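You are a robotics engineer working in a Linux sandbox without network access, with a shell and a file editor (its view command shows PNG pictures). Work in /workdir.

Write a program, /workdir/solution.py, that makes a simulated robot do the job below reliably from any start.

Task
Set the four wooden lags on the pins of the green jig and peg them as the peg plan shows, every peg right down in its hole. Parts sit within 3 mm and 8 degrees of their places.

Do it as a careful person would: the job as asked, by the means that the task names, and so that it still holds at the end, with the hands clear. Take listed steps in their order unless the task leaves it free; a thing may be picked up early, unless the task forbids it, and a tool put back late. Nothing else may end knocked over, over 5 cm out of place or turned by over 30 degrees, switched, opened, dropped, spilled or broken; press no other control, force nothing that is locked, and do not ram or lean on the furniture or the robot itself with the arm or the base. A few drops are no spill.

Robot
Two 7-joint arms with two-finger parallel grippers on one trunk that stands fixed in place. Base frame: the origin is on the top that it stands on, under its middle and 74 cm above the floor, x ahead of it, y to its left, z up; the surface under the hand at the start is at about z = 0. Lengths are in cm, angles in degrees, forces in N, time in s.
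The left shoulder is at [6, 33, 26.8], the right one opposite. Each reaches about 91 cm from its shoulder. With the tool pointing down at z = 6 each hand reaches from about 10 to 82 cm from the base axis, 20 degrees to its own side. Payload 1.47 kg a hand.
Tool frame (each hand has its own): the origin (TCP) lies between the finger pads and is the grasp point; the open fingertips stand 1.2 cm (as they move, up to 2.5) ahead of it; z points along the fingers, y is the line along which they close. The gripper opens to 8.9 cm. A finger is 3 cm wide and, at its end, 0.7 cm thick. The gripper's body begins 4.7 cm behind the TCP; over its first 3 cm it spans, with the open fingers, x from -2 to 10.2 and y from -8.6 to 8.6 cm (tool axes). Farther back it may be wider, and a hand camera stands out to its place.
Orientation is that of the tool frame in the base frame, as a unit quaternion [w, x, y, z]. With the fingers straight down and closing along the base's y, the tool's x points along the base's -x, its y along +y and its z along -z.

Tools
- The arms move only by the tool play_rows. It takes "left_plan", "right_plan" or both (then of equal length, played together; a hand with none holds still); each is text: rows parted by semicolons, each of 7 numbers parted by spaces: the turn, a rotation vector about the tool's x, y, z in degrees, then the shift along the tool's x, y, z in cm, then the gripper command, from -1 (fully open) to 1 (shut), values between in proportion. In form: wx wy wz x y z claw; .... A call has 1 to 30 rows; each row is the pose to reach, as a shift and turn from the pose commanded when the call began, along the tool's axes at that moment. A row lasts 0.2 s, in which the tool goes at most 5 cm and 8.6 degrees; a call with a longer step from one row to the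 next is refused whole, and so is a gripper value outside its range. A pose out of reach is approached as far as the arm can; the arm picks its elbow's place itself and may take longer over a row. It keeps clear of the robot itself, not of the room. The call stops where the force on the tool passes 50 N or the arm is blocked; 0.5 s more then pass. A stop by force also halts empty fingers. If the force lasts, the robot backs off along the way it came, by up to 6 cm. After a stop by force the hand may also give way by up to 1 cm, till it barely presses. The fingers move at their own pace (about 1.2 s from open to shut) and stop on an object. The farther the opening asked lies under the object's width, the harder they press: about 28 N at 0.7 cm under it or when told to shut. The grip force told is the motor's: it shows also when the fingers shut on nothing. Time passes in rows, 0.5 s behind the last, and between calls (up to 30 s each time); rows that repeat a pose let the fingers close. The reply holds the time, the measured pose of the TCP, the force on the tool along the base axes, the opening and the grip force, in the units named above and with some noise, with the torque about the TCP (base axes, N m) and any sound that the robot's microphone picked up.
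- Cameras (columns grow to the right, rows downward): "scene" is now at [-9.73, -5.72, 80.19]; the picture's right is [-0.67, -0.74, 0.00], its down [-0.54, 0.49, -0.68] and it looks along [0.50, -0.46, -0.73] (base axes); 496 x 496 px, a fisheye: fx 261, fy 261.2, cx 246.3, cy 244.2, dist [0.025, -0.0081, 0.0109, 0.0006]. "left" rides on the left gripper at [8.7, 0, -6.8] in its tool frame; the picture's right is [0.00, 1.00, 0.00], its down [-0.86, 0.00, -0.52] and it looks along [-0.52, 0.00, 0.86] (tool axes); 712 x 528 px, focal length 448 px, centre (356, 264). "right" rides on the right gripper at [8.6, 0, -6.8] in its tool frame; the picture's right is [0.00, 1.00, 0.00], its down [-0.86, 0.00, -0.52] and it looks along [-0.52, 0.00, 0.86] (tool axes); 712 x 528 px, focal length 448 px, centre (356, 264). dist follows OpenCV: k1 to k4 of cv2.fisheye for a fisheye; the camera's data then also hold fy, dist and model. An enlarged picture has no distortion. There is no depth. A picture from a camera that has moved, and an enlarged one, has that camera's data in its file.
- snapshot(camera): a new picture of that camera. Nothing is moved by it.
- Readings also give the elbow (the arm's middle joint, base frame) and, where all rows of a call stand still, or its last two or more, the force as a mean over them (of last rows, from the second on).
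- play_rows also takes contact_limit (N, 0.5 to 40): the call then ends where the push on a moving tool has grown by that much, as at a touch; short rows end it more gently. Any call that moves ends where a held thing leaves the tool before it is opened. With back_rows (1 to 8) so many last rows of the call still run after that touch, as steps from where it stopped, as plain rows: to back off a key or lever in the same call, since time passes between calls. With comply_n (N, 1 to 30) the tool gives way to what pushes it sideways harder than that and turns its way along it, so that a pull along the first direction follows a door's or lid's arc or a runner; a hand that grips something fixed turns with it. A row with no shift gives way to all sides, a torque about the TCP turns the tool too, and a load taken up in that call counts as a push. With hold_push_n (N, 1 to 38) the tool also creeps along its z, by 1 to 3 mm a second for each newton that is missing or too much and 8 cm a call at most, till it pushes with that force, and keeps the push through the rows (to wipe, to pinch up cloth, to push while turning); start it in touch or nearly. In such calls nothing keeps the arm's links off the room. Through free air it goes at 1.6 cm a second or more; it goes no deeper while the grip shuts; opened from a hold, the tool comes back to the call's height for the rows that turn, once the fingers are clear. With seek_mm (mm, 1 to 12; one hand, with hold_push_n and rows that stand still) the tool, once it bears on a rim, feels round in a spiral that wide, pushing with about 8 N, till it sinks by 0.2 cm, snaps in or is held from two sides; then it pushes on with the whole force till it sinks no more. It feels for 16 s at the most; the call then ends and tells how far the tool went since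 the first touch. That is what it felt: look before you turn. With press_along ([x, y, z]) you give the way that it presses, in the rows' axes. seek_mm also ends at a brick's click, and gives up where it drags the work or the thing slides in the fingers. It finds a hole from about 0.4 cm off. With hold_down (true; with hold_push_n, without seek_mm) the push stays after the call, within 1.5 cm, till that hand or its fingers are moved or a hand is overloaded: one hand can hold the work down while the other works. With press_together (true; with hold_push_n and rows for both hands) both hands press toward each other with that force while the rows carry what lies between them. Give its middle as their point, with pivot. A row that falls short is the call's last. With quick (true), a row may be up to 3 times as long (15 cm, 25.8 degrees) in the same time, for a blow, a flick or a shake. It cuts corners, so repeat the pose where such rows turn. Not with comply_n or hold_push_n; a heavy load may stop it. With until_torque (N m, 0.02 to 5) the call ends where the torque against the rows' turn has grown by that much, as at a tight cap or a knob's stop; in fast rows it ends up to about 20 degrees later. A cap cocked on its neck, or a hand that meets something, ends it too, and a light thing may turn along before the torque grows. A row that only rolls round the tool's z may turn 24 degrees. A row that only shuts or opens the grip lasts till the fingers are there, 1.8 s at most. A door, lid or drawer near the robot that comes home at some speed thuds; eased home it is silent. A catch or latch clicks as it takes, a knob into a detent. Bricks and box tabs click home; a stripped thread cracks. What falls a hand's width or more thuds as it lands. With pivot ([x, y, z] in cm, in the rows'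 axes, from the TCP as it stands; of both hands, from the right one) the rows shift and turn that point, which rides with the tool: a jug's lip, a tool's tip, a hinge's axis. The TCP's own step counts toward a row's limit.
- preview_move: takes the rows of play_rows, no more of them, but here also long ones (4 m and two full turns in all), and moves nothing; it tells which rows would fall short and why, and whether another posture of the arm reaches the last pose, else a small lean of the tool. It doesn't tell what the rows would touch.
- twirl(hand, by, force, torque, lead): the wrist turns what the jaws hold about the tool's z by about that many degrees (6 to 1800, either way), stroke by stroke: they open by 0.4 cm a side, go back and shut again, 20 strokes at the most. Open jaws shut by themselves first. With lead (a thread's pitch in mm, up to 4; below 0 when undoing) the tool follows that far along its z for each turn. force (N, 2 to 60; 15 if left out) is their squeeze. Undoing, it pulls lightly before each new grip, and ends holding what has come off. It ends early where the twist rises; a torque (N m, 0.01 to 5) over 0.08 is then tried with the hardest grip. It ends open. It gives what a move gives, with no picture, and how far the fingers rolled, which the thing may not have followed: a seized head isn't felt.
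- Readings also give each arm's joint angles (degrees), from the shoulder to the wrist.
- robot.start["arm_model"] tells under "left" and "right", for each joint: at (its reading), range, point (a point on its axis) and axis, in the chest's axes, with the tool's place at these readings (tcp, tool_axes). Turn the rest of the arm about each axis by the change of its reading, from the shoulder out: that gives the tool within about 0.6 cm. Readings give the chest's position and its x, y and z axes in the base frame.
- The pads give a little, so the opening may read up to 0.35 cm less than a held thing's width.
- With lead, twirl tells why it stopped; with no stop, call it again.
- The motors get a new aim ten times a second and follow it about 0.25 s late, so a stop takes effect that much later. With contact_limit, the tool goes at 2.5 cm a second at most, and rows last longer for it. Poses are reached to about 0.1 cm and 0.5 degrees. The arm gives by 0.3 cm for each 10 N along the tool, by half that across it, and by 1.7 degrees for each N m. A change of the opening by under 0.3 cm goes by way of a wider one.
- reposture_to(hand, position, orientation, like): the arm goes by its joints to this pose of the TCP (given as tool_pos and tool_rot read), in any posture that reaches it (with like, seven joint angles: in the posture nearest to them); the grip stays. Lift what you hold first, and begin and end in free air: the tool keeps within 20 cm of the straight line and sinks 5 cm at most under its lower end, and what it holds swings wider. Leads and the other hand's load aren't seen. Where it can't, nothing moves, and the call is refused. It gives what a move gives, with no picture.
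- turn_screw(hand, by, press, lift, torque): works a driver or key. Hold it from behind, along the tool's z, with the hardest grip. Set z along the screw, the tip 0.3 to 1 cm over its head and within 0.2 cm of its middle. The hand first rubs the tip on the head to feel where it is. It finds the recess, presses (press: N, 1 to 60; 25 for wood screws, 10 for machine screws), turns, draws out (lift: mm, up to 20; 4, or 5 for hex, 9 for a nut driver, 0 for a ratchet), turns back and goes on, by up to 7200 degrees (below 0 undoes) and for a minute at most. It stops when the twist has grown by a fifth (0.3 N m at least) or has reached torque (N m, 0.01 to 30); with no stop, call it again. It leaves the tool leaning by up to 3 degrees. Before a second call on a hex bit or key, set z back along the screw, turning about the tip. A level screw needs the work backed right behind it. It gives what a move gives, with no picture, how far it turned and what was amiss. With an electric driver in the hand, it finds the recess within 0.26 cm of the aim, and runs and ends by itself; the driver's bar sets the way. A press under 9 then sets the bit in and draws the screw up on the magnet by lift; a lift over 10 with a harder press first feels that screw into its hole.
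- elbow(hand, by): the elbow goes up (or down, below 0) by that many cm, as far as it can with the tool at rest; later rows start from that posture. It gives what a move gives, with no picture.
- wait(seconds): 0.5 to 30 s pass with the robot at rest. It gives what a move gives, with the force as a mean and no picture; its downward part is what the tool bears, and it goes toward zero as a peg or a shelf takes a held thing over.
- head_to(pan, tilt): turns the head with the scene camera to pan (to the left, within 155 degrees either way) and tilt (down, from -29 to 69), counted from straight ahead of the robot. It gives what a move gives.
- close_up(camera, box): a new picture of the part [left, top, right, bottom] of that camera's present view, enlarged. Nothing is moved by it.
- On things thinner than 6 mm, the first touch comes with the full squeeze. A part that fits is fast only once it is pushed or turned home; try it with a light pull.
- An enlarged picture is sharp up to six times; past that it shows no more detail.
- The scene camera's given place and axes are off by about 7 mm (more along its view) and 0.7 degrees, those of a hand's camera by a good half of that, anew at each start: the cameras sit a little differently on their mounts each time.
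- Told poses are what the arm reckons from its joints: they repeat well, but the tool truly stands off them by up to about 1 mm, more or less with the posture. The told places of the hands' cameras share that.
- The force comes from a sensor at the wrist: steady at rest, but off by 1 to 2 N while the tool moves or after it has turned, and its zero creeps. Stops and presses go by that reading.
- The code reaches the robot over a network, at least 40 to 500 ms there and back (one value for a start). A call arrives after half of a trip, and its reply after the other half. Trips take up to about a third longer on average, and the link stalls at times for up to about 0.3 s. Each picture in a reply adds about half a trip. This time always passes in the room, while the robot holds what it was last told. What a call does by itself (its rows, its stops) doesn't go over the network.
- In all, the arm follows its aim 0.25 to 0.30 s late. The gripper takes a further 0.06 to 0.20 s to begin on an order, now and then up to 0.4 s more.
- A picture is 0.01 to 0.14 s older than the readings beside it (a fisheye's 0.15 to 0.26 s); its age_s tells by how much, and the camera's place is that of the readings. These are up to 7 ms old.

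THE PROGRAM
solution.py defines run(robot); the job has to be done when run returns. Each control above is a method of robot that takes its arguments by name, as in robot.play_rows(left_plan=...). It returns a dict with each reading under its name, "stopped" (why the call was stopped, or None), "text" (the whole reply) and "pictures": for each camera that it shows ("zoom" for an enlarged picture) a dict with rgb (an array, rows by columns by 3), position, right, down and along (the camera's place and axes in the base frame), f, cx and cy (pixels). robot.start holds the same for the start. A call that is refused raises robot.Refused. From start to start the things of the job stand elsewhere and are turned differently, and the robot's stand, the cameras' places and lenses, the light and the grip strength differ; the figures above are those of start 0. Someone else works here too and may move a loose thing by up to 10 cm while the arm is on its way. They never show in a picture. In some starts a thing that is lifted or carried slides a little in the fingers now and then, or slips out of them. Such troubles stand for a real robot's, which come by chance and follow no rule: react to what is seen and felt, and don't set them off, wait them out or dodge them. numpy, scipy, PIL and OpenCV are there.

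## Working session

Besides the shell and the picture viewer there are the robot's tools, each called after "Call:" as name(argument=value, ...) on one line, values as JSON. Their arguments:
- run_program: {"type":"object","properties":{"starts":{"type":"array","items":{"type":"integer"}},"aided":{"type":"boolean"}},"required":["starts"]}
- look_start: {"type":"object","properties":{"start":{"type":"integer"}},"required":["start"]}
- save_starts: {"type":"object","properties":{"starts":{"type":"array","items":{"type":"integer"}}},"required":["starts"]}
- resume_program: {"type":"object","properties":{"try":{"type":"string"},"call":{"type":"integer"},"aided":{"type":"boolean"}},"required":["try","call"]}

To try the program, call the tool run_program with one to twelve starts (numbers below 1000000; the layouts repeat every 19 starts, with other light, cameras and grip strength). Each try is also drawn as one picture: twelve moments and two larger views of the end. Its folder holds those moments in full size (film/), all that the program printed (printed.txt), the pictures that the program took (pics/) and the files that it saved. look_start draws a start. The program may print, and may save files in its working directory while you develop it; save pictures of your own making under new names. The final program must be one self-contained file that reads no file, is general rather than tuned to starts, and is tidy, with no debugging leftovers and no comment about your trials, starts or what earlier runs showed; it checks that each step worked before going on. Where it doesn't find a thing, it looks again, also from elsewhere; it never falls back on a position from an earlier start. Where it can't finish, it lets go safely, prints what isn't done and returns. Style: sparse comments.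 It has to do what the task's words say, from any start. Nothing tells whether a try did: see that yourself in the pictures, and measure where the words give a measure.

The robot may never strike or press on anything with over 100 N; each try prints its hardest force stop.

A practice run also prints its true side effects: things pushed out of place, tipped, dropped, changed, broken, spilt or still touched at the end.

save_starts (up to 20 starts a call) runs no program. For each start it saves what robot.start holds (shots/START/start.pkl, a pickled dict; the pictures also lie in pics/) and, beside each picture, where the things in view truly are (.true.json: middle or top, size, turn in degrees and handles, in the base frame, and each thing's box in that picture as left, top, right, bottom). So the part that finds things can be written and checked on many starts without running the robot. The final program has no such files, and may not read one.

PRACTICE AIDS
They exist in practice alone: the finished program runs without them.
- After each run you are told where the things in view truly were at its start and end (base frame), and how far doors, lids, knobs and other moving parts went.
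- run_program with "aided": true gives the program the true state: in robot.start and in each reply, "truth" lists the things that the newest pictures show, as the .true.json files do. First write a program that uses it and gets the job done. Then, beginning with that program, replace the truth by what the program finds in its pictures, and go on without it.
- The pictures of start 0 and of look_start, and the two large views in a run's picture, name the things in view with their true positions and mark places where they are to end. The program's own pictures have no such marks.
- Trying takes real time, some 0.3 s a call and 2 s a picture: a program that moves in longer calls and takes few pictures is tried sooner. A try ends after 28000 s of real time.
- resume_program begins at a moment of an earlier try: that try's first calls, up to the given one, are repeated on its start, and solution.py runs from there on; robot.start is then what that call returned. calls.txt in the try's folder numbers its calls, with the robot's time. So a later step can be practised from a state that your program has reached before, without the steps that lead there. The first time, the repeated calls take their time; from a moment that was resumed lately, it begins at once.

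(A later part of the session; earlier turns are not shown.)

View /workdir/v/a.png

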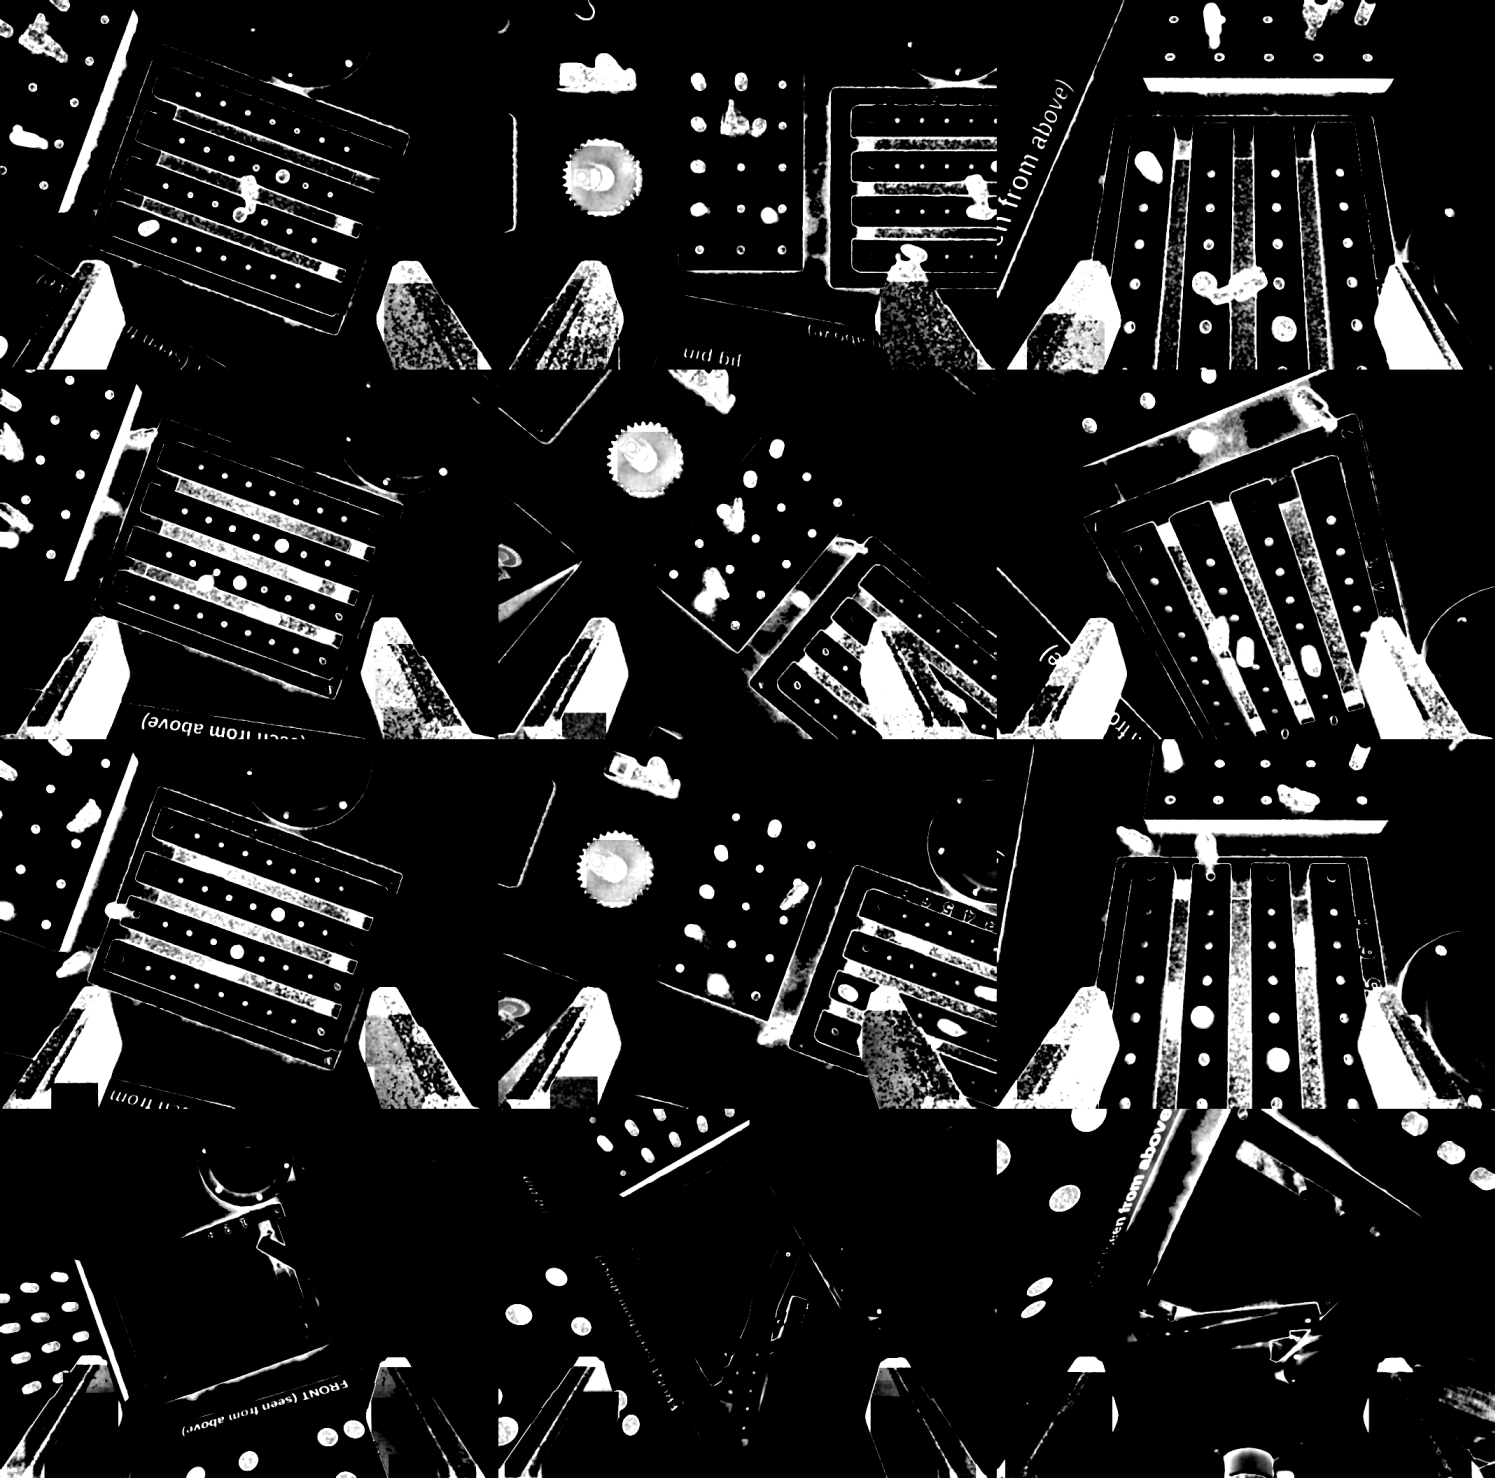

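```bash
cd /workdir && wc -l dev/src/*.py dev/*.py && cat dev/src/a_geo.py dev/src/b_arm.py
```

```text
   157 dev/src/a_geo.py
   298 dev/src/b_arm.py
    81 dev/src/c_eye.py
    90 dev/src/d_fit.py
   227 dev/src/e_find.py
   326 dev/src/f_job.py
    47 dev/L.py
    66 dev/ba.py
    42 dev/base0.py
    15 dev/build.py
    21 dev/drawarm.py
     6 dev/drawarm2.py
    70 dev/hook.py
    40 dev/jigfit.py
    43 dev/kin0.py
  1188 dev/lib.py
    65 dev/p_drop.py
    31 dev/p_seek.py
    21 dev/p_survey.py
    20 dev/probe_common.py
     7 dev/show.py
    11 dev/sph0.py
    17 dev/t_find.py
    28 dev/t_lags.py
    49 dev/t_pegs.py
    20 dev/track.py
    25 dev/u.py
  3011 total
"""Set the four lags on the jig's pins and peg them as the plan shows.

Lengths are in cm and angles in degrees; a pose is a 4 x 4 matrix. The frame of a lag or a peg lies
in the middle of its top face, z up and, for a lag, x along it. The jig's frame lies on the bench
under its middle, x from the front row to the back, y toward its yellow stripe.
"""
import itertools
from collections import namedtuple

import cv2
import numpy as np
from numpy.linalg import inv, norm
from scipy import ndimage
from scipy.optimize import least_squares
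from scipy.sparse.csgraph import dijkstra
from scipy.spatial import cKDTree
from scipy.spatial.transform import Rotation

LAG_HALF, LAG_HEIGHT = (10.6, 1.3), 1.4
HOLES = np.array([-9.4, -6.9, -4.6, -2.3, 0, 2.3, 4.6, 6.9, 9.4])
HOLE_RADIUS = 0.405
JIG_HALF, PLATE_TOP, PIN_TOP, SEAT_TOP = (9.9, 12.42), 1.13, 3.37, 3.0
ROWS = np.array([-6.3, -2.1, 2.1, 6.3])
STRIPE_AT, STRIPE_HALF = 11.71, (7.82, 0.51)
RACK_HALF, RACK_TOP = (10.0, 6.0), 1.8
PEG_RADIUS, HEAD, SHANK = 0.65, 2.0, 1.3
PANEL_HALF, PLAN_ROWS, PLAN_COLUMNS = (11.78, 16.05), np.linspace(-6.67, 8.8, 4), np.linspace(8.83, -9.67, 7)

FULL_OPENING = 8.88
TRAVEL_FLOOR = 5.6
BODY_MARGIN = 2.0
UP = np.array([0.0, 0.0, 1.0])


class Setback(Exception):
    """A step did not work; the job goes on after a fresh look."""


class NoWay(Setback):
    """The arm cannot get to a place."""


# Geometry

def turn(axis, angle):
    """Rotation matrices about a coordinate axis."""
    c, s = np.cos(np.radians(angle)), np.sin(np.radians(angle))
    i, j = (axis + 1) % 3, (axis + 2) % 3
    R = np.zeros(np.shape(angle) + (3, 3))
    R[..., axis, axis], R[..., i, i], R[..., j, j], R[..., j, i], R[..., i, j] = 1, c, c, s, -s
    return R


def pose(at=(0, 0, 0), axes=np.eye(3)):
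    T = np.eye(4)
    T[:3, :3], T[:3, 3] = axes, at
    return T


def level(x=0, y=0, z=0, yaw=0):
    return pose((x, y, z), turn(2, yaw))


def twist(v):
    return pose(v[:3], Rotation.from_rotvec(v[3:6], degrees=True).as_matrix())


def untwist(T):
    return np.r_[T[:3, 3], Rotation.from_matrix(T[:3, :3]).as_rotvec(degrees=True)]


def place(T, points):
    return np.asarray(points, float) @ T[:3, :3].T + T[:3, 3]


def yaw_of(T):
    return np.degrees(np.arctan2(T[1, 0], T[0, 0]))


def levelled(T, z):
    return level(T[0, 3], T[1, 3], z, yaw_of(T))


def raised(T, height):
    return pose(UP * height) @ T


def distance(a, b):
    return norm(a[:2, 3] - b[:2, 3])


def wrap(angle):
    return (angle + 180) % 360 - 180


def unit(v):
    return v / (norm(v, axis=-1, keepdims=True) + 1e-9)


def circle(count):
    return turn(2, (np.arange(count) + 0.5) * 360 / count)[:, :, 0]


def grid(xs, ys, zs):
    return np.array(list(itertools.product(xs, ys, zs)), float)


def squares(reach, step):
    ticks = np.arange(-reach, reach + step / 2, step)
    return grid(ticks, ticks, [0])


class Block(namedtuple('Block', 'frame half radius top')):
    """An upright box with rounded corners that stands on the bench."""

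    def beside(self, points):
        d = abs((points[..., :2] - self.frame[:2, 3]) @ turn(2, yaw_of(self.frame))[:2, :2]) - self.half
        return norm(np.maximum(d, 0), axis=-1) + np.minimum(d.max(-1), 0) - self.radius

    def gap(self, points):
        side, over = self.beside(points), points[..., 2] - self.top
        return np.where((side > 0) & (over > 0), np.hypot(side, over), np.maximum(side, over))


class Wedge(namedtuple('Wedge', 'block face')):
    """What lies of a block behind a sloping face."""

    def gap(self, points):
        return np.maximum(self.block.gap(points), place(inv(self.face), points[..., :3])[..., 2])


def ball_gap(a, b):
    """Least gap between two sets of balls, given as rows of x, y, z and radius."""
    a, b = a[..., :, None, :], b[..., None, :, :]
    return (norm(a[..., :3] - b[..., :3], axis=-1) - a[..., 3] - b[..., 3]).min((-1, -2))


def block_gap(balls, blocks):
    gaps = [(block.gap(balls) - balls[..., 3]).min(-1) for block in blocks]
    return np.min(gaps + [np.full(balls.shape[:-2], 99.0)], axis=0)


def carry(frames, balls):
    """Balls moved by one pose or by a stack of poses."""
    balls = np.asarray(balls, float)
    centres = balls[:, :3] @ np.swapaxes(frames[..., :3, :3], -1, -2) + frames[..., None, :3, 3]
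    return np.concatenate([centres, np.broadcast_to(balls[:, 3:], centres.shape[:-1] + (1,))], -1)


def balls_at(points, radius=0.0):
    return np.c_[points, np.full(len(points), radius)]


def lowest(balls):
    return (balls[..., 2] - balls[..., 3]).min(-1)


# The robot

LINK_BALLS = [
    [(0, 0, -8, 4.6), (0, -1, -3, 4.8), (0, -1.5, 0, 4.9), (0, 2, 0, 4.9)],
    [(0, 6, 0, 5.0), (0, 7, 5, 5.0), (0, 7, 10, 4.8), (0, 4, 13, 4.8), (0, 0, 13, 4.6), (0, 0, 18, 4.5)],
    [(0, 0, -6.3, 4.5), (2.5, 1, -2.8, 4.6), (5.25, 2, 0, 4.6), (5.25, -3, 0, 4.6)],
    [(0, -7.5, 0, 4.6), (-4, -7.5, 3.5, 4.2), (-7.75, -6.5, 7.5, 4.4), (-7.75, -1, 10, 4.6), (-7.75, 0, 14, 4.3)],
    [(0, 0, -16, 4.3), (0, -1.5, -11.5, 4.3), (0, -4.5, -6, 3.8), (0, -4.5, 0, 4.0)],
    [(0, 0.5, 0, 4.0), (-4, 0, 0, 4.0), (-7.6, 0, -1, 4.4), (-7.6, 0, 3, 4.2), (-7.6, 0, 7, 4.2)]]
POLE_BALLS = np.vstack([[(0, 0, 2, 4.6), (3, 0, 10, 3.4), (-2, 0, 10, 3.4), (-14, 0, 78, 9)],
                        np.linspace((-1, 0, 12, 2.2), (-16, 0, 75, 2.2), 16)])


def finger_points(opening, side):
    """Points on the edges of one finger, in the tool frame."""
    pad = side * opening / 2
    faces = [pad, pad + side * 0.8]
    return np.vstack([grid(np.linspace(-1.25, 1.25, 6), faces, [2.5]),
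                      grid([-1.5, 1.5], faces, [2.25, 1.6, 1, 0.3, -1.6]),
                      grid([-1.5, 0, 1.5], [pad + side * 1.6], [0.3]),
                      grid([-1.5, 1.5], [pad + side * 2.3], [-1.8])])


def finger_retreat(opening):
    """How far the fingertips draw back as the gripper opens."""
    return 1.3 * (opening / FULL_OPENING) ** 2.6


def hand_balls(opening):
    knuckle = 5.0 + 0.39 * opening
    edges = [finger_points(opening, 1), finger_points(opening, -1),
             grid([-0.8, 0.8], [-knuckle, knuckle], [-4, -6]), grid([-2, 2], [-5.2, -2, 2, 5.2], [-4.7]),
             grid([-5.6], [-1.7, 0, 1.7], [-7.5, -10, -12.3]), grid([-2.5, 2.5], [-5.3, 5.3], [-9, -13])]
    return np.vstack([balls_at(np.vstack(edges)), [(8.5, 0, -6.8, 2.0), (6, 0, -9.5, 1.2), (0, 0, -12.5, 4.0)]])


class Chain:
    """Kinematics of one arm."""
    AXES = (2, 1, 2, 1, 2, 1, 2)

    def __init__(self, start, hand):
        model = start['arm_model'][hand]
        self.signs = np.where(np.array(self.AXES) == 2, np.sign(model['axis'][0][2]), 1.0)
        self.limits = np.array(model['range'])
        points = np.array(model['point'] + [model['tcp']]) + start['chest position']
        R, self.steps = np.eye(3), [points[0]]
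        for k, axis in enumerate(self.AXES):
            R = R @ turn(axis, self.signs[k] * model['at'][k])
            self.steps.append(R.T @ (points[k + 1] - points[k]))
        self.tool = pose(self.steps[7], Rotation.from_matrix(R.T @ np.array(model['tool_axes']).T).as_matrix())
        self.shoulder = points[0]

    def frames(self, joints):
        """The poses of the seven links and of the tool."""
        angles = np.asarray(joints) * self.signs
        T, frames = np.eye(4), []
        for k, axis in enumerate(self.AXES):
            step = np.broadcast_to(pose(self.steps[k]), angles.shape[:-1] + (4, 4)).copy()
            step[..., :3, :3] = turn(axis, angles[..., k])
            T = T @ step
            frames.append(T)
        return frames + [T @ self.tool]

    def postures(self, T):
        """Elbow-up postures that reach a tool pose, one for each angle of the last joint."""
        q7 = np.arange(-172, 172.1, 2.0)
        upper, fore = self.steps[2] + self.steps[3], self.steps[4]
        flange = T @ inv(self.tool)
        R6 = flange[:3, :3] @ turn(2, -q7)
        wrist = flange[:3, 3] - R6 @ self.steps[6] - self.shoulder
        w6 = np.einsum('nji,nj->ni', R6, wrist)
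        found = []
        with np.errstate(invalid='ignore'):
            bend = np.arccos(((wrist ** 2).sum(1) - upper @ upper - fore @ fore) / (2 * norm(upper) * norm(fore)))
            q4 = np.degrees(bend + np.arctan2(upper[0], upper[2]) - np.arctan2(fore[0], fore[2]))
            w4 = turn(1, -q4) @ upper + fore
            spread = np.arccos(w4[:, 2] / np.hypot(w6[:, 0], w6[:, 2]))
            for side in (1, -1):
                q6 = wrap(np.degrees(side * spread - np.arctan2(w6[:, 0], w6[:, 2])))
                w5 = np.einsum('nij,nj->ni', turn(1, q6), w6)
                q5 = wrap(np.degrees(np.arctan2(w4[:, 1], w4[:, 0]) - np.arctan2(w5[:, 1], w5[:, 0])))
                R3 = R6 @ turn(1, -q6) @ turn(2, -q5) @ turn(1, -q4)
                q1, q2, q3 = np.degrees([np.arctan2(R3[:, 1, 2], R3[:, 0, 2]), np.arccos(R3[:, 2, 2]),
                                         np.arctan2(R3[:, 2, 1], -R3[:, 2, 0])])
                found += [np.c_[q1, q2, q3, q4, q5, q6, q7], np.c_[wrap(q1 + 180), -q2, wrap(q3 + 180), q4, q5, q6, q7]]
        q = np.vstack(found) * self.signs
        return q[self.allows(q)]

    def allows(self, q):
        inside = ((q > self.limits[:, 0] + 2.5) & (q < self.limits[:, 1] - 2.5)).all(1)
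        return inside & (abs(q[:, 2]) < 80) & (abs(q[:, 4]) < 110) & (q[:, 5] > 12) & (q[:, 5] < 128)


class Arm:
    """The right arm: where it is free to go, and its moves."""

    def __init__(self, robot):
        self.robot, self.reading = robot, robot.start
        self.chain, self.left = Chain(robot.start, 'right'), Chain(robot.start, 'left')
        foot = pose(self.chain.shoulder * [1, 1, 0])
        self.column = Block(foot, (0, 0), 4.9, 22)
        self.stands = [Block(foot, (0, 0), 6.4, 7.3), self.column, Block(pose(self.left.shoulder), (0, 0), 6.4, 22)]
        self.fixed_balls = POLE_BALLS
        self.tall_things = []
        self.floor, self.far_edge = 27.0, 52.0
        self.load = np.zeros((0, 4))
        self.aim, self.claw = self.measured(), -1.0
        self.random = np.random.default_rng(0)

    @property
    def joints(self):
        return np.array(self.reading['right_joint angles'])

    @property
    def opening(self):
        return self.reading['right_opening']

    def measured(self, hand='right'):
        axes = Rotation.from_quat(np.roll(self.reading[hand + '_tool_rot'], -1)).as_matrix()
        return pose(self.reading[hand + '_tool_pos'], axes)

    def clearance(self, joints, opening, load=(), travelling=False):
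        """Room to spare, for each posture, toward the robot itself and toward tall things."""
        frames = self.chain.frames(joints)
        links = [carry(frame, balls) for frame, balls in zip(frames, LINK_BALLS)]
        hand = carry(frames[-1], hand_balls(opening))
        inner, limbs = np.concatenate(links[:2], 1), np.concatenate(links[1:], 1)
        outer = np.concatenate([links[4][:, 2:], links[5], hand], 1)
        whole = np.concatenate([limbs, hand], 1)
        gaps = [block_gap(outer, self.stands) - BODY_MARGIN, ball_gap(outer, inner) - BODY_MARGIN,
                ball_gap(whole, self.near_balls(whole)) - BODY_MARGIN, block_gap(whole, self.tall_things) - 1,
                lowest(limbs) - 8, self.far_edge - (whole[..., 0] + whole[..., 3]).max(1)]
        if travelling:
            gaps.append(lowest(hand) - self.floor)
        if len(load):
            held = carry(frames[-1], load)
            gaps += [block_gap(held, [self.column] + self.tall_things) - 1, lowest(held) - self.floor,
                     ball_gap(held, self.fixed_balls) - 1, ball_gap(held, inner) - 1]
        return np.min(gaps, axis=0)

    def near_balls(self, balls):
        low, high = balls[..., :3].min((0, 1)), balls[..., :3].max((0, 1))
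        centres = self.fixed_balls[:, :3]
        away = norm(centres - np.clip(centres, low, high), axis=1) - self.fixed_balls[:, 3]
        return self.fixed_balls[away <= max(9, away.min())]

    def best_posture(self, T, opening, like=None):
        """The cost and the joint angles of the easiest clear posture for a pose, or infinity and None."""
        q = self.chain.postures(T)
        cost = (abs(q[:, 2]) / 60 + np.maximum(q[:, 3] - 168, 0) / 8 + np.maximum(abs(q[:, 6]) - 160, 0) / 12
                + np.maximum(abs(q[:, 1]) - 55, 0) / 20 + np.maximum(30 - q[:, 5], 0) / 15)
        if like is not None:
            cost = cost + abs(q - like).max(1, initial=0) / 15
        order = np.argsort(cost)
        for batch in (order[:3], order[3::2]):
            if len(batch):
                room = self.clearance(q[batch], opening)
                total = np.where(room > 0, cost[batch] + 2 * np.maximum(1.2 - room, 0), np.inf)
                if np.isfinite(total.min()):
                    return total.min(), q[batch][total.argmin()]
        return np.inf, None

    def route(self, goal, refused):
        """Postures that lead to the goal by clear, straight joint moves."""
        ends = np.array([self.joints, goal])
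        slack = np.minimum(self.clearance(ends, self.opening, self.load, True) - 0.1, 0)

        def clear(q):
            nearness = np.clip(1.3 - abs(q[:, None] - ends).max(2) / 20, 0, 1)
            return self.clearance(q, self.opening, self.load, True) >= (slack * nearness).min(1)

        def passable(a, b):
            if any(abs(hop - [a, b]).max() < 8 for hop in refused):
                return False
            line = np.linspace(a, b, int(abs(a - b).max() / 2.5) + 3)
            return clear(line[1::5]).all() and clear(line).all()

        if passable(*ends):
            return [goal]
        nodes = list(ends)
        for q, (out, rise) in itertools.product(ends, [(0, 3), (3, 1), (3, 6), (0, 12), (6, 14)]):
            T = self.chain.frames(q)[-1]
            outward = unit((T[:3, 3] - self.chain.shoulder) * [1, 1, 0])
            _, raised = self.best_posture(pose(out * outward + rise * UP) @ T, self.opening, q)
            nodes += [] if raised is None else [raised]
        pairs = np.array(nodes)[self.random.integers(len(nodes), size=(2, 300))]
        share = np.clip(self.random.random((300, 1)) + self.random.normal(0, 0.2, (300, 7)), 0, 1)
        extra = pairs[0] + share * (pairs[1] - pairs[0]) + self.random.normal(0, 8, (300, 7))
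        extra = extra[self.chain.allows(extra)]
        nodes = np.vstack([nodes, extra[clear(extra)][:50]])
        steps = nodes[:, None] - nodes
        costs = abs(steps).max(2) + 0.4 * norm(steps, axis=2) + 35
        checked = set()
        for _ in range(600):
            length, before = dijkstra(costs, indices=0, return_predecessors=True)
            if np.isinf(length[1]):
                break
            path = [1]
            while path[0]:
                path.insert(0, before[path[0]])
            for a, b in zip(path, path[1:]):
                if (a, b) not in checked and not passable(nodes[a], nodes[b]):
                    costs[a, b] = costs[b, a] = np.inf
                    break
                checked.add((a, b))
            else:
                return nodes[path[1:]]
        raise NoWay('found no clear way')

    def travel(self, goal):
        refused = []
        while len(refused) < 8:
            for q in self.route(goal, refused):
                T = self.chain.frames(q)[-1]
                quaternion = np.roll(Rotation.from_matrix(T[:3, :3]).as_quat(), 1)
                try:
                    self.reading = self.robot.reposture_to(hand='right', position=T[:3, 3].tolist(),
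                                                           orientation=quaternion.tolist(), like=q.tolist())
                except self.robot.Refused:
                    refused.append(np.array([self.joints, q]))
                    break
                self.arrive(T)
            else:
                return
        raise NoWay('the way was refused')

    def arrive(self, T, may_stop=False):
        """Notes the pose now commanded and checks that the move and the load came through."""
        off = untwist(inv(T) @ self.measured())
        astray = norm(off[:3]) > 0.5 or norm(off[3:]) > 2
        self.aim = self.measured() if astray else T
        if len(self.load) and self.opening < 0.5:
            raise Setback('the part slipped out of the fingers')
        if (astray or self.reading['stopped']) and not may_stop:
            raise Setback(f"a move fell short: {self.reading['stopped']}")

    @staticmethod
    def rows(start, poses, claw, step=3.0, rest=0):
        lines, last = [], np.zeros(6)
        for T in poses:
            v = untwist(inv(start) @ T)
            count = int(max(norm(v[:3] - last[:3]) / step, norm(v[3:] - last[3:]) / 6)) + 1
            lines += list(np.linspace(last, v, count + 1)[1:])
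            last = v
        return ';'.join(' '.join(f'{x:.3f}' for x in (*v[3:], *v[:3], claw)) for v in lines + [last] * rest)

    def reaches(self, *poses):
        text = self.robot.preview_move(right_plan=self.rows(self.aim, poses, self.claw))['text']
        return 'fall short' not in text

    def glide(self, *poses, step=2.0):
        self.reading = self.robot.play_rows(right_plan=self.rows(self.aim, poses, self.claw, step))
        self.arrive(poses[-1])

    def feel(self, T, force):
        """Goes straight toward a pose till something pushes back; returns how much of the way is left."""
        way = T[:3, 3] - self.aim[:3, 3]
        plan = self.rows(self.aim, [T], self.claw, max(0.25, norm(way) / 12))
        self.reading = self.robot.play_rows(right_plan=plan, contact_limit=force)
        left = (T[:3, 3] - self.measured()[:3, 3]) @ unit(way)
        self.arrive(pose(-left * unit(way)) @ T if self.reading['stopped'] else T, may_stop=True)
        return left

    def feel_round(self, force, width):
        """Bears down on a rim and feels round in a spiral till the held part sinks."""
        self.reading = self.robot.play_rows(right_plan=self.rows(self.aim, [self.aim], self.claw), hold_push_n=force,
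                                            seek_mm=10 * width, press_along=(-self.aim[2, :3]).tolist())
        self.arrive(self.measured(), may_stop=True)

    def set_opening(self, width):
        self.claw = float(np.clip(1 - 2 * width / FULL_OPENING, -1, 1))
        self.reading = self.robot.play_rows(right_plan=self.rows(self.aim, [self.aim], self.claw))

    def release(self, width):
        self.load = self.load[:0]
        self.set_opening(width)

    def over(self, T, opening, load=(), spare=0.5):
        """The pose straight above T from which the hand can travel."""
        low = lowest(carry(T, np.vstack([hand_balls(opening), *load])))
        return pose(UP * max(TRAVEL_FLOOR + spare - low, 0)) @ T

    def rise(self):
        top = self.over(self.aim, self.opening, self.load)
        if top[2, 3] - self.aim[2, 3] > 0.3:
            self.glide(top, step=1.2)

    def park_left(self):
        """Takes the left hand up and over to its own side."""
        start = self.measured('left')
        side = pose(self.left.shoulder + [27, 0, 25], start[:3, :3])
        way = [pose(UP * max(38 - start[2, 3], 1)) @ start, side]
        self.reading = self.robot.play_rows(left_plan=self.rows(start, way, -1, 4.5))
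        frames = self.left.frames(self.reading['left_joint angles'])
        links = [carry(frame, balls) for frame, balls in zip(frames, LINK_BALLS)]
        self.fixed_balls = np.vstack([POLE_BALLS, *links, carry(frames[-1], [(0, 0, -7, 10.5)])])
```

```bash
cd /workdir && cat dev/src/c_eye.py dev/src/d_fit.py
```

```text
# The hand camera

class Picture:
    """One picture of the hand camera, with the part that the fingers hide marked off."""

    def __init__(self, eye, shot, reading):
        self.eye, self.rgb, opening = eye, np.asarray(shot['rgb'], np.float32), reading['right_opening']
        self.tool = pose(reading['right_tool_pos'], (camera_pose(shot) @ inv(eye.mount))[:3, :3])
        self.focal, self.centre = shot['f'], np.array([shot['cx'], shot['cy']]) - 0.5
        self.free = np.zeros(self.rgb.shape[:2], np.uint8)
        self.free[4:-4, 4:-4] = 1
        for side in (1, -1):
            finger = finger_points(opening, side) - UP * finger_retreat(opening)
            corners = self.pixels(place(self.tool, finger))
            corners = np.vstack([corners, corners + [side * 12, -8], corners + [side * 150, 300]])
            cv2.fillConvexPoly(self.free, cv2.convexHull(corners.astype(np.int32)), 0)

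    @property
    def frame(self):
        return self.tool @ self.eye.mount @ self.eye.correction

    def pixels(self, points, frame=None):
        local = place(inv(self.frame if frame is None else frame), points)
        return self.centre + self.focal * local[..., :2] / np.maximum(local[..., 2:], 0.5)

    def on_level(self, pixels, z):
        flat = (np.asarray(pixels, float) - self.centre) / self.focal
        rays = np.concatenate([flat, np.ones_like(flat[..., :1])], -1) @ self.frame[:3, :3].T
        return self.frame[:3, 3] + rays * (z - self.frame[2, 3]) / np.minimum(rays[..., 2:], -0.05)

    def scale(self, frame):
        return self.focal / norm(frame[:3, 3] - self.frame[:3, 3])

    def sees(self, points):
        return sample(self.free, self.pixels(points)) > 0


def camera_pose(shot):
    axes = np.array([shot['right'], shot['down'], shot['along']]).T
    return pose(shot['position'], Rotation.from_matrix(axes).as_matrix())


def sample(image, pixels):
    count = pixels.size // 2
    spots = np.resize(np.r_[pixels.ravel(), 0, 0].astype(np.float32), (count // 512 + 1, 512, 2))
    values = cv2.remap(image, spots, None, cv2.INTER_LINEAR, borderMode=cv2.BORDER_REPLICATE)
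    return values.reshape(-1, *image.shape[2:])[:count].reshape(pixels.shape[:-1] + image.shape[2:])


class Eye:
    """The right hand's camera: its place on the hand, and where to hold it."""

    def __init__(self, robot, arm):
        self.robot, self.arm = robot, arm
        self.mount = inv(arm.measured()) @ camera_pose(robot.start['pictures']['right'])
        self.correction = np.eye(4)

    def snap(self):
        return Picture(self, self.robot.snapshot(camera='right')['pictures']['right'], self.arm.reading)

    def viewpoint(self, target, distance, heading, tilt):
        """The tool pose from which the camera looks at a point, tilted from straight down toward the heading."""
        axes = turn(2, heading - 90) @ turn(0, 180 + tilt)
        return pose(target - distance * axes[:, 2], axes) @ inv(self.mount)

    def look(self, target, distance, headings=range(0, 360, 20), tilts=(0, -15, 15)):
        """Goes to the easiest of the viewpoints, the first tilt preferred, and takes a picture."""
        options = []
        for heading, (rank, tilt) in itertools.product(headings, enumerate(tilts)):
            T = self.viewpoint(np.asarray(target, float), distance, heading, tilt)
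            cost, q = self.arm.best_posture(T, self.arm.opening)
            if q is not None and self.arm.clearance(q[None], self.arm.opening, self.arm.load, True)[0] > 0:
                options.append((cost + (rank > 0) * 1.5 + abs(q - self.arm.joints).max() / 90, q))
        for _, q in sorted(options, key=lambda option: option[0])[:3]:
            try:
                self.arm.travel(q)
            except NoWay:
                continue
            return self.snap()
        raise NoWay('no viewpoint is in reach')

# Fitting models to pictures. A model is a list of convex shapes, each with a mix of red, green and
# blue that is stronger inside it than around it.

Shape = namedtuple('Shape', 'corners colour count')
Fit = namedtuple('Fit', 'frame share')
SHIFTED, FLAT, RAISED, PITCHED, FREE = (0, 1), (0, 1, 5), (0, 1, 2, 5), (0, 1, 2, 4, 5), (0, 1, 2, 3, 4, 5)


def slab(half, heights, x=0.0, y=0.0):
    return grid([x - half[0], x + half[0]], [y - half[1], y + half[1]], heights)


def disc(radius, z, x=0.0, y=0.0):
    return circle(32) * radius + [x, y, z]


def outline(picture, model, frame):
    """Points on a model's outlines, the way inward from each in the picture, and their colours."""
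    points, inward, colours = [], [], []
    for corners, colour, count in model:
        pixels = picture.pixels(place(frame, corners))
        ring = cv2.convexHull(pixels.astype(np.float32), returnPoints=False).ravel()
        ring = np.r_[ring, ring[0]]
        steps = np.diff(pixels[ring], axis=0)
        gone = np.r_[0, np.cumsum(norm(steps, axis=1) + 1e-6)]
        spots = np.interp((np.arange(count) + 0.5) / count * gone[-1], gone, np.arange(len(ring)))
        k = spots.astype(int)
        points.append(corners[ring[k]] + (spots - k)[:, None] * np.diff(corners[ring], axis=0)[k])
        inward.append(unit(steps[k]) @ [[0, 1], [-1, 0]])
        colours += [colour] * count
    return np.vstack(points), np.vstack(inward), np.array(colours, np.float32)


def likeness(picture, model, frames, width=2.0):
    """For each of several nearby poses, how well the picture's edges agree with the model (at most 1)."""
    frames = np.asarray(frames)
    points, inward, colours = outline(picture, model, frames[len(frames) // 2])
    pixels = picture.pixels(carry(frames, balls_at(points))[..., :3])
    inside, outside = sample(picture.rgb, pixels + width * inward), sample(picture.rgb, pixels - width * inward)
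    contrast = ((inside - outside) * colours).sum(-1) / ((inside + outside).mean(-1) + 20)
    seen = sample(picture.free, pixels) > 0
    return (np.tanh(8 * contrast) * seen).sum(1) / np.maximum(seen.sum(1), 0.25 * len(points))


def best_shift(picture, model, frame, reach, step, yaws=(0,)):
    shifts = squares(reach, step)
    frames = np.array([frame @ level(yaw=yaw) for yaw in yaws])[None].repeat(len(shifts), 0)
    frames[..., :3, 3] += shifts[:, None]
    frames = frames.reshape(-1, 4, 4)
    scores = likeness(picture, model, frames, max(1.5, 0.8 * step * picture.scale(frame)))
    return Fit(frames[scores.argmax()], scores.max())


def edges(picture, model, frame, reach):
    """The visible outline points, the steepest edge near each, the way across it and whether it is distinct."""
    traced = outline(picture, model, frame)
    points, inward, colours = (part[picture.sees(place(frame, traced[0]))] for part in traced)
    pixels = picture.pixels(place(frame, points))
    span = int(2 * max(reach * picture.scale(frame), 2)) + 4
    offsets = np.arange(-span, span + 1) / 2
    profile = sample(picture.rgb, pixels[:, None] + offsets[:, None] * inward[:, None])
    slope = ndimage.gaussian_filter1d((profile * colours[:, None]).sum(-1), 1.6, order=1, axis=1, mode='nearest')
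    peak = slope[:, 4:-4].argmax(1) + 4
    low, top, high = (slope[np.arange(len(peak)), peak + k] for k in (-1, 0, 1))
    offset = offsets[peak] + np.clip((high - low) / np.maximum(2 * top - low - high, 1e-6), -1, 1) / 4
    return points, pixels + offset[:, None] * inward, inward, (top > 0.9) & (top >= np.maximum(low, high))


def misfit(pictures, found, frame, nudge=np.eye(4)):
    """Distances in pixels between the edges found and the model's."""
    return np.concatenate([((picture.pixels(place(frame, points), picture.frame @ nudge) - pixels) * inward).sum(1)[ok]
                           for picture, (points, pixels, inward, ok) in zip(pictures, found)])


def solve(errors, count):
    rough = least_squares(errors, np.zeros(count), loss='soft_l1', max_nfev=15).x
    return least_squares(errors, rough, loss='cauchy', f_scale=0.7, max_nfev=15).x


def fit(pictures, model, frame, free=FLAT, reach=0.3):
    """Refines a pose along its free axes; the share is that of the visible outline which lies on an edge."""
    axes = np.eye(6)[list(free)]
    stiffness = axes @ [0.5, 0.5, 0.5, 0.03, 0.03, 0.03]
    for window in (reach, reach / 2, min(reach / 2, 0.08)):
        found = [edges(picture, model, frame, window) for picture in pictures]
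        step = solve(lambda v: np.r_[misfit(pictures, found, frame @ twist(v @ axes)), v * stiffness], len(axes))
        frame = frame @ twist(step @ axes)
    visible = max(sum(len(points) for points, *_ in found), 0.2 * sum(shape.count for shape in model))
    return Fit(frame, (abs(misfit(pictures, found, frame)) < 1.3).sum() / visible)
```

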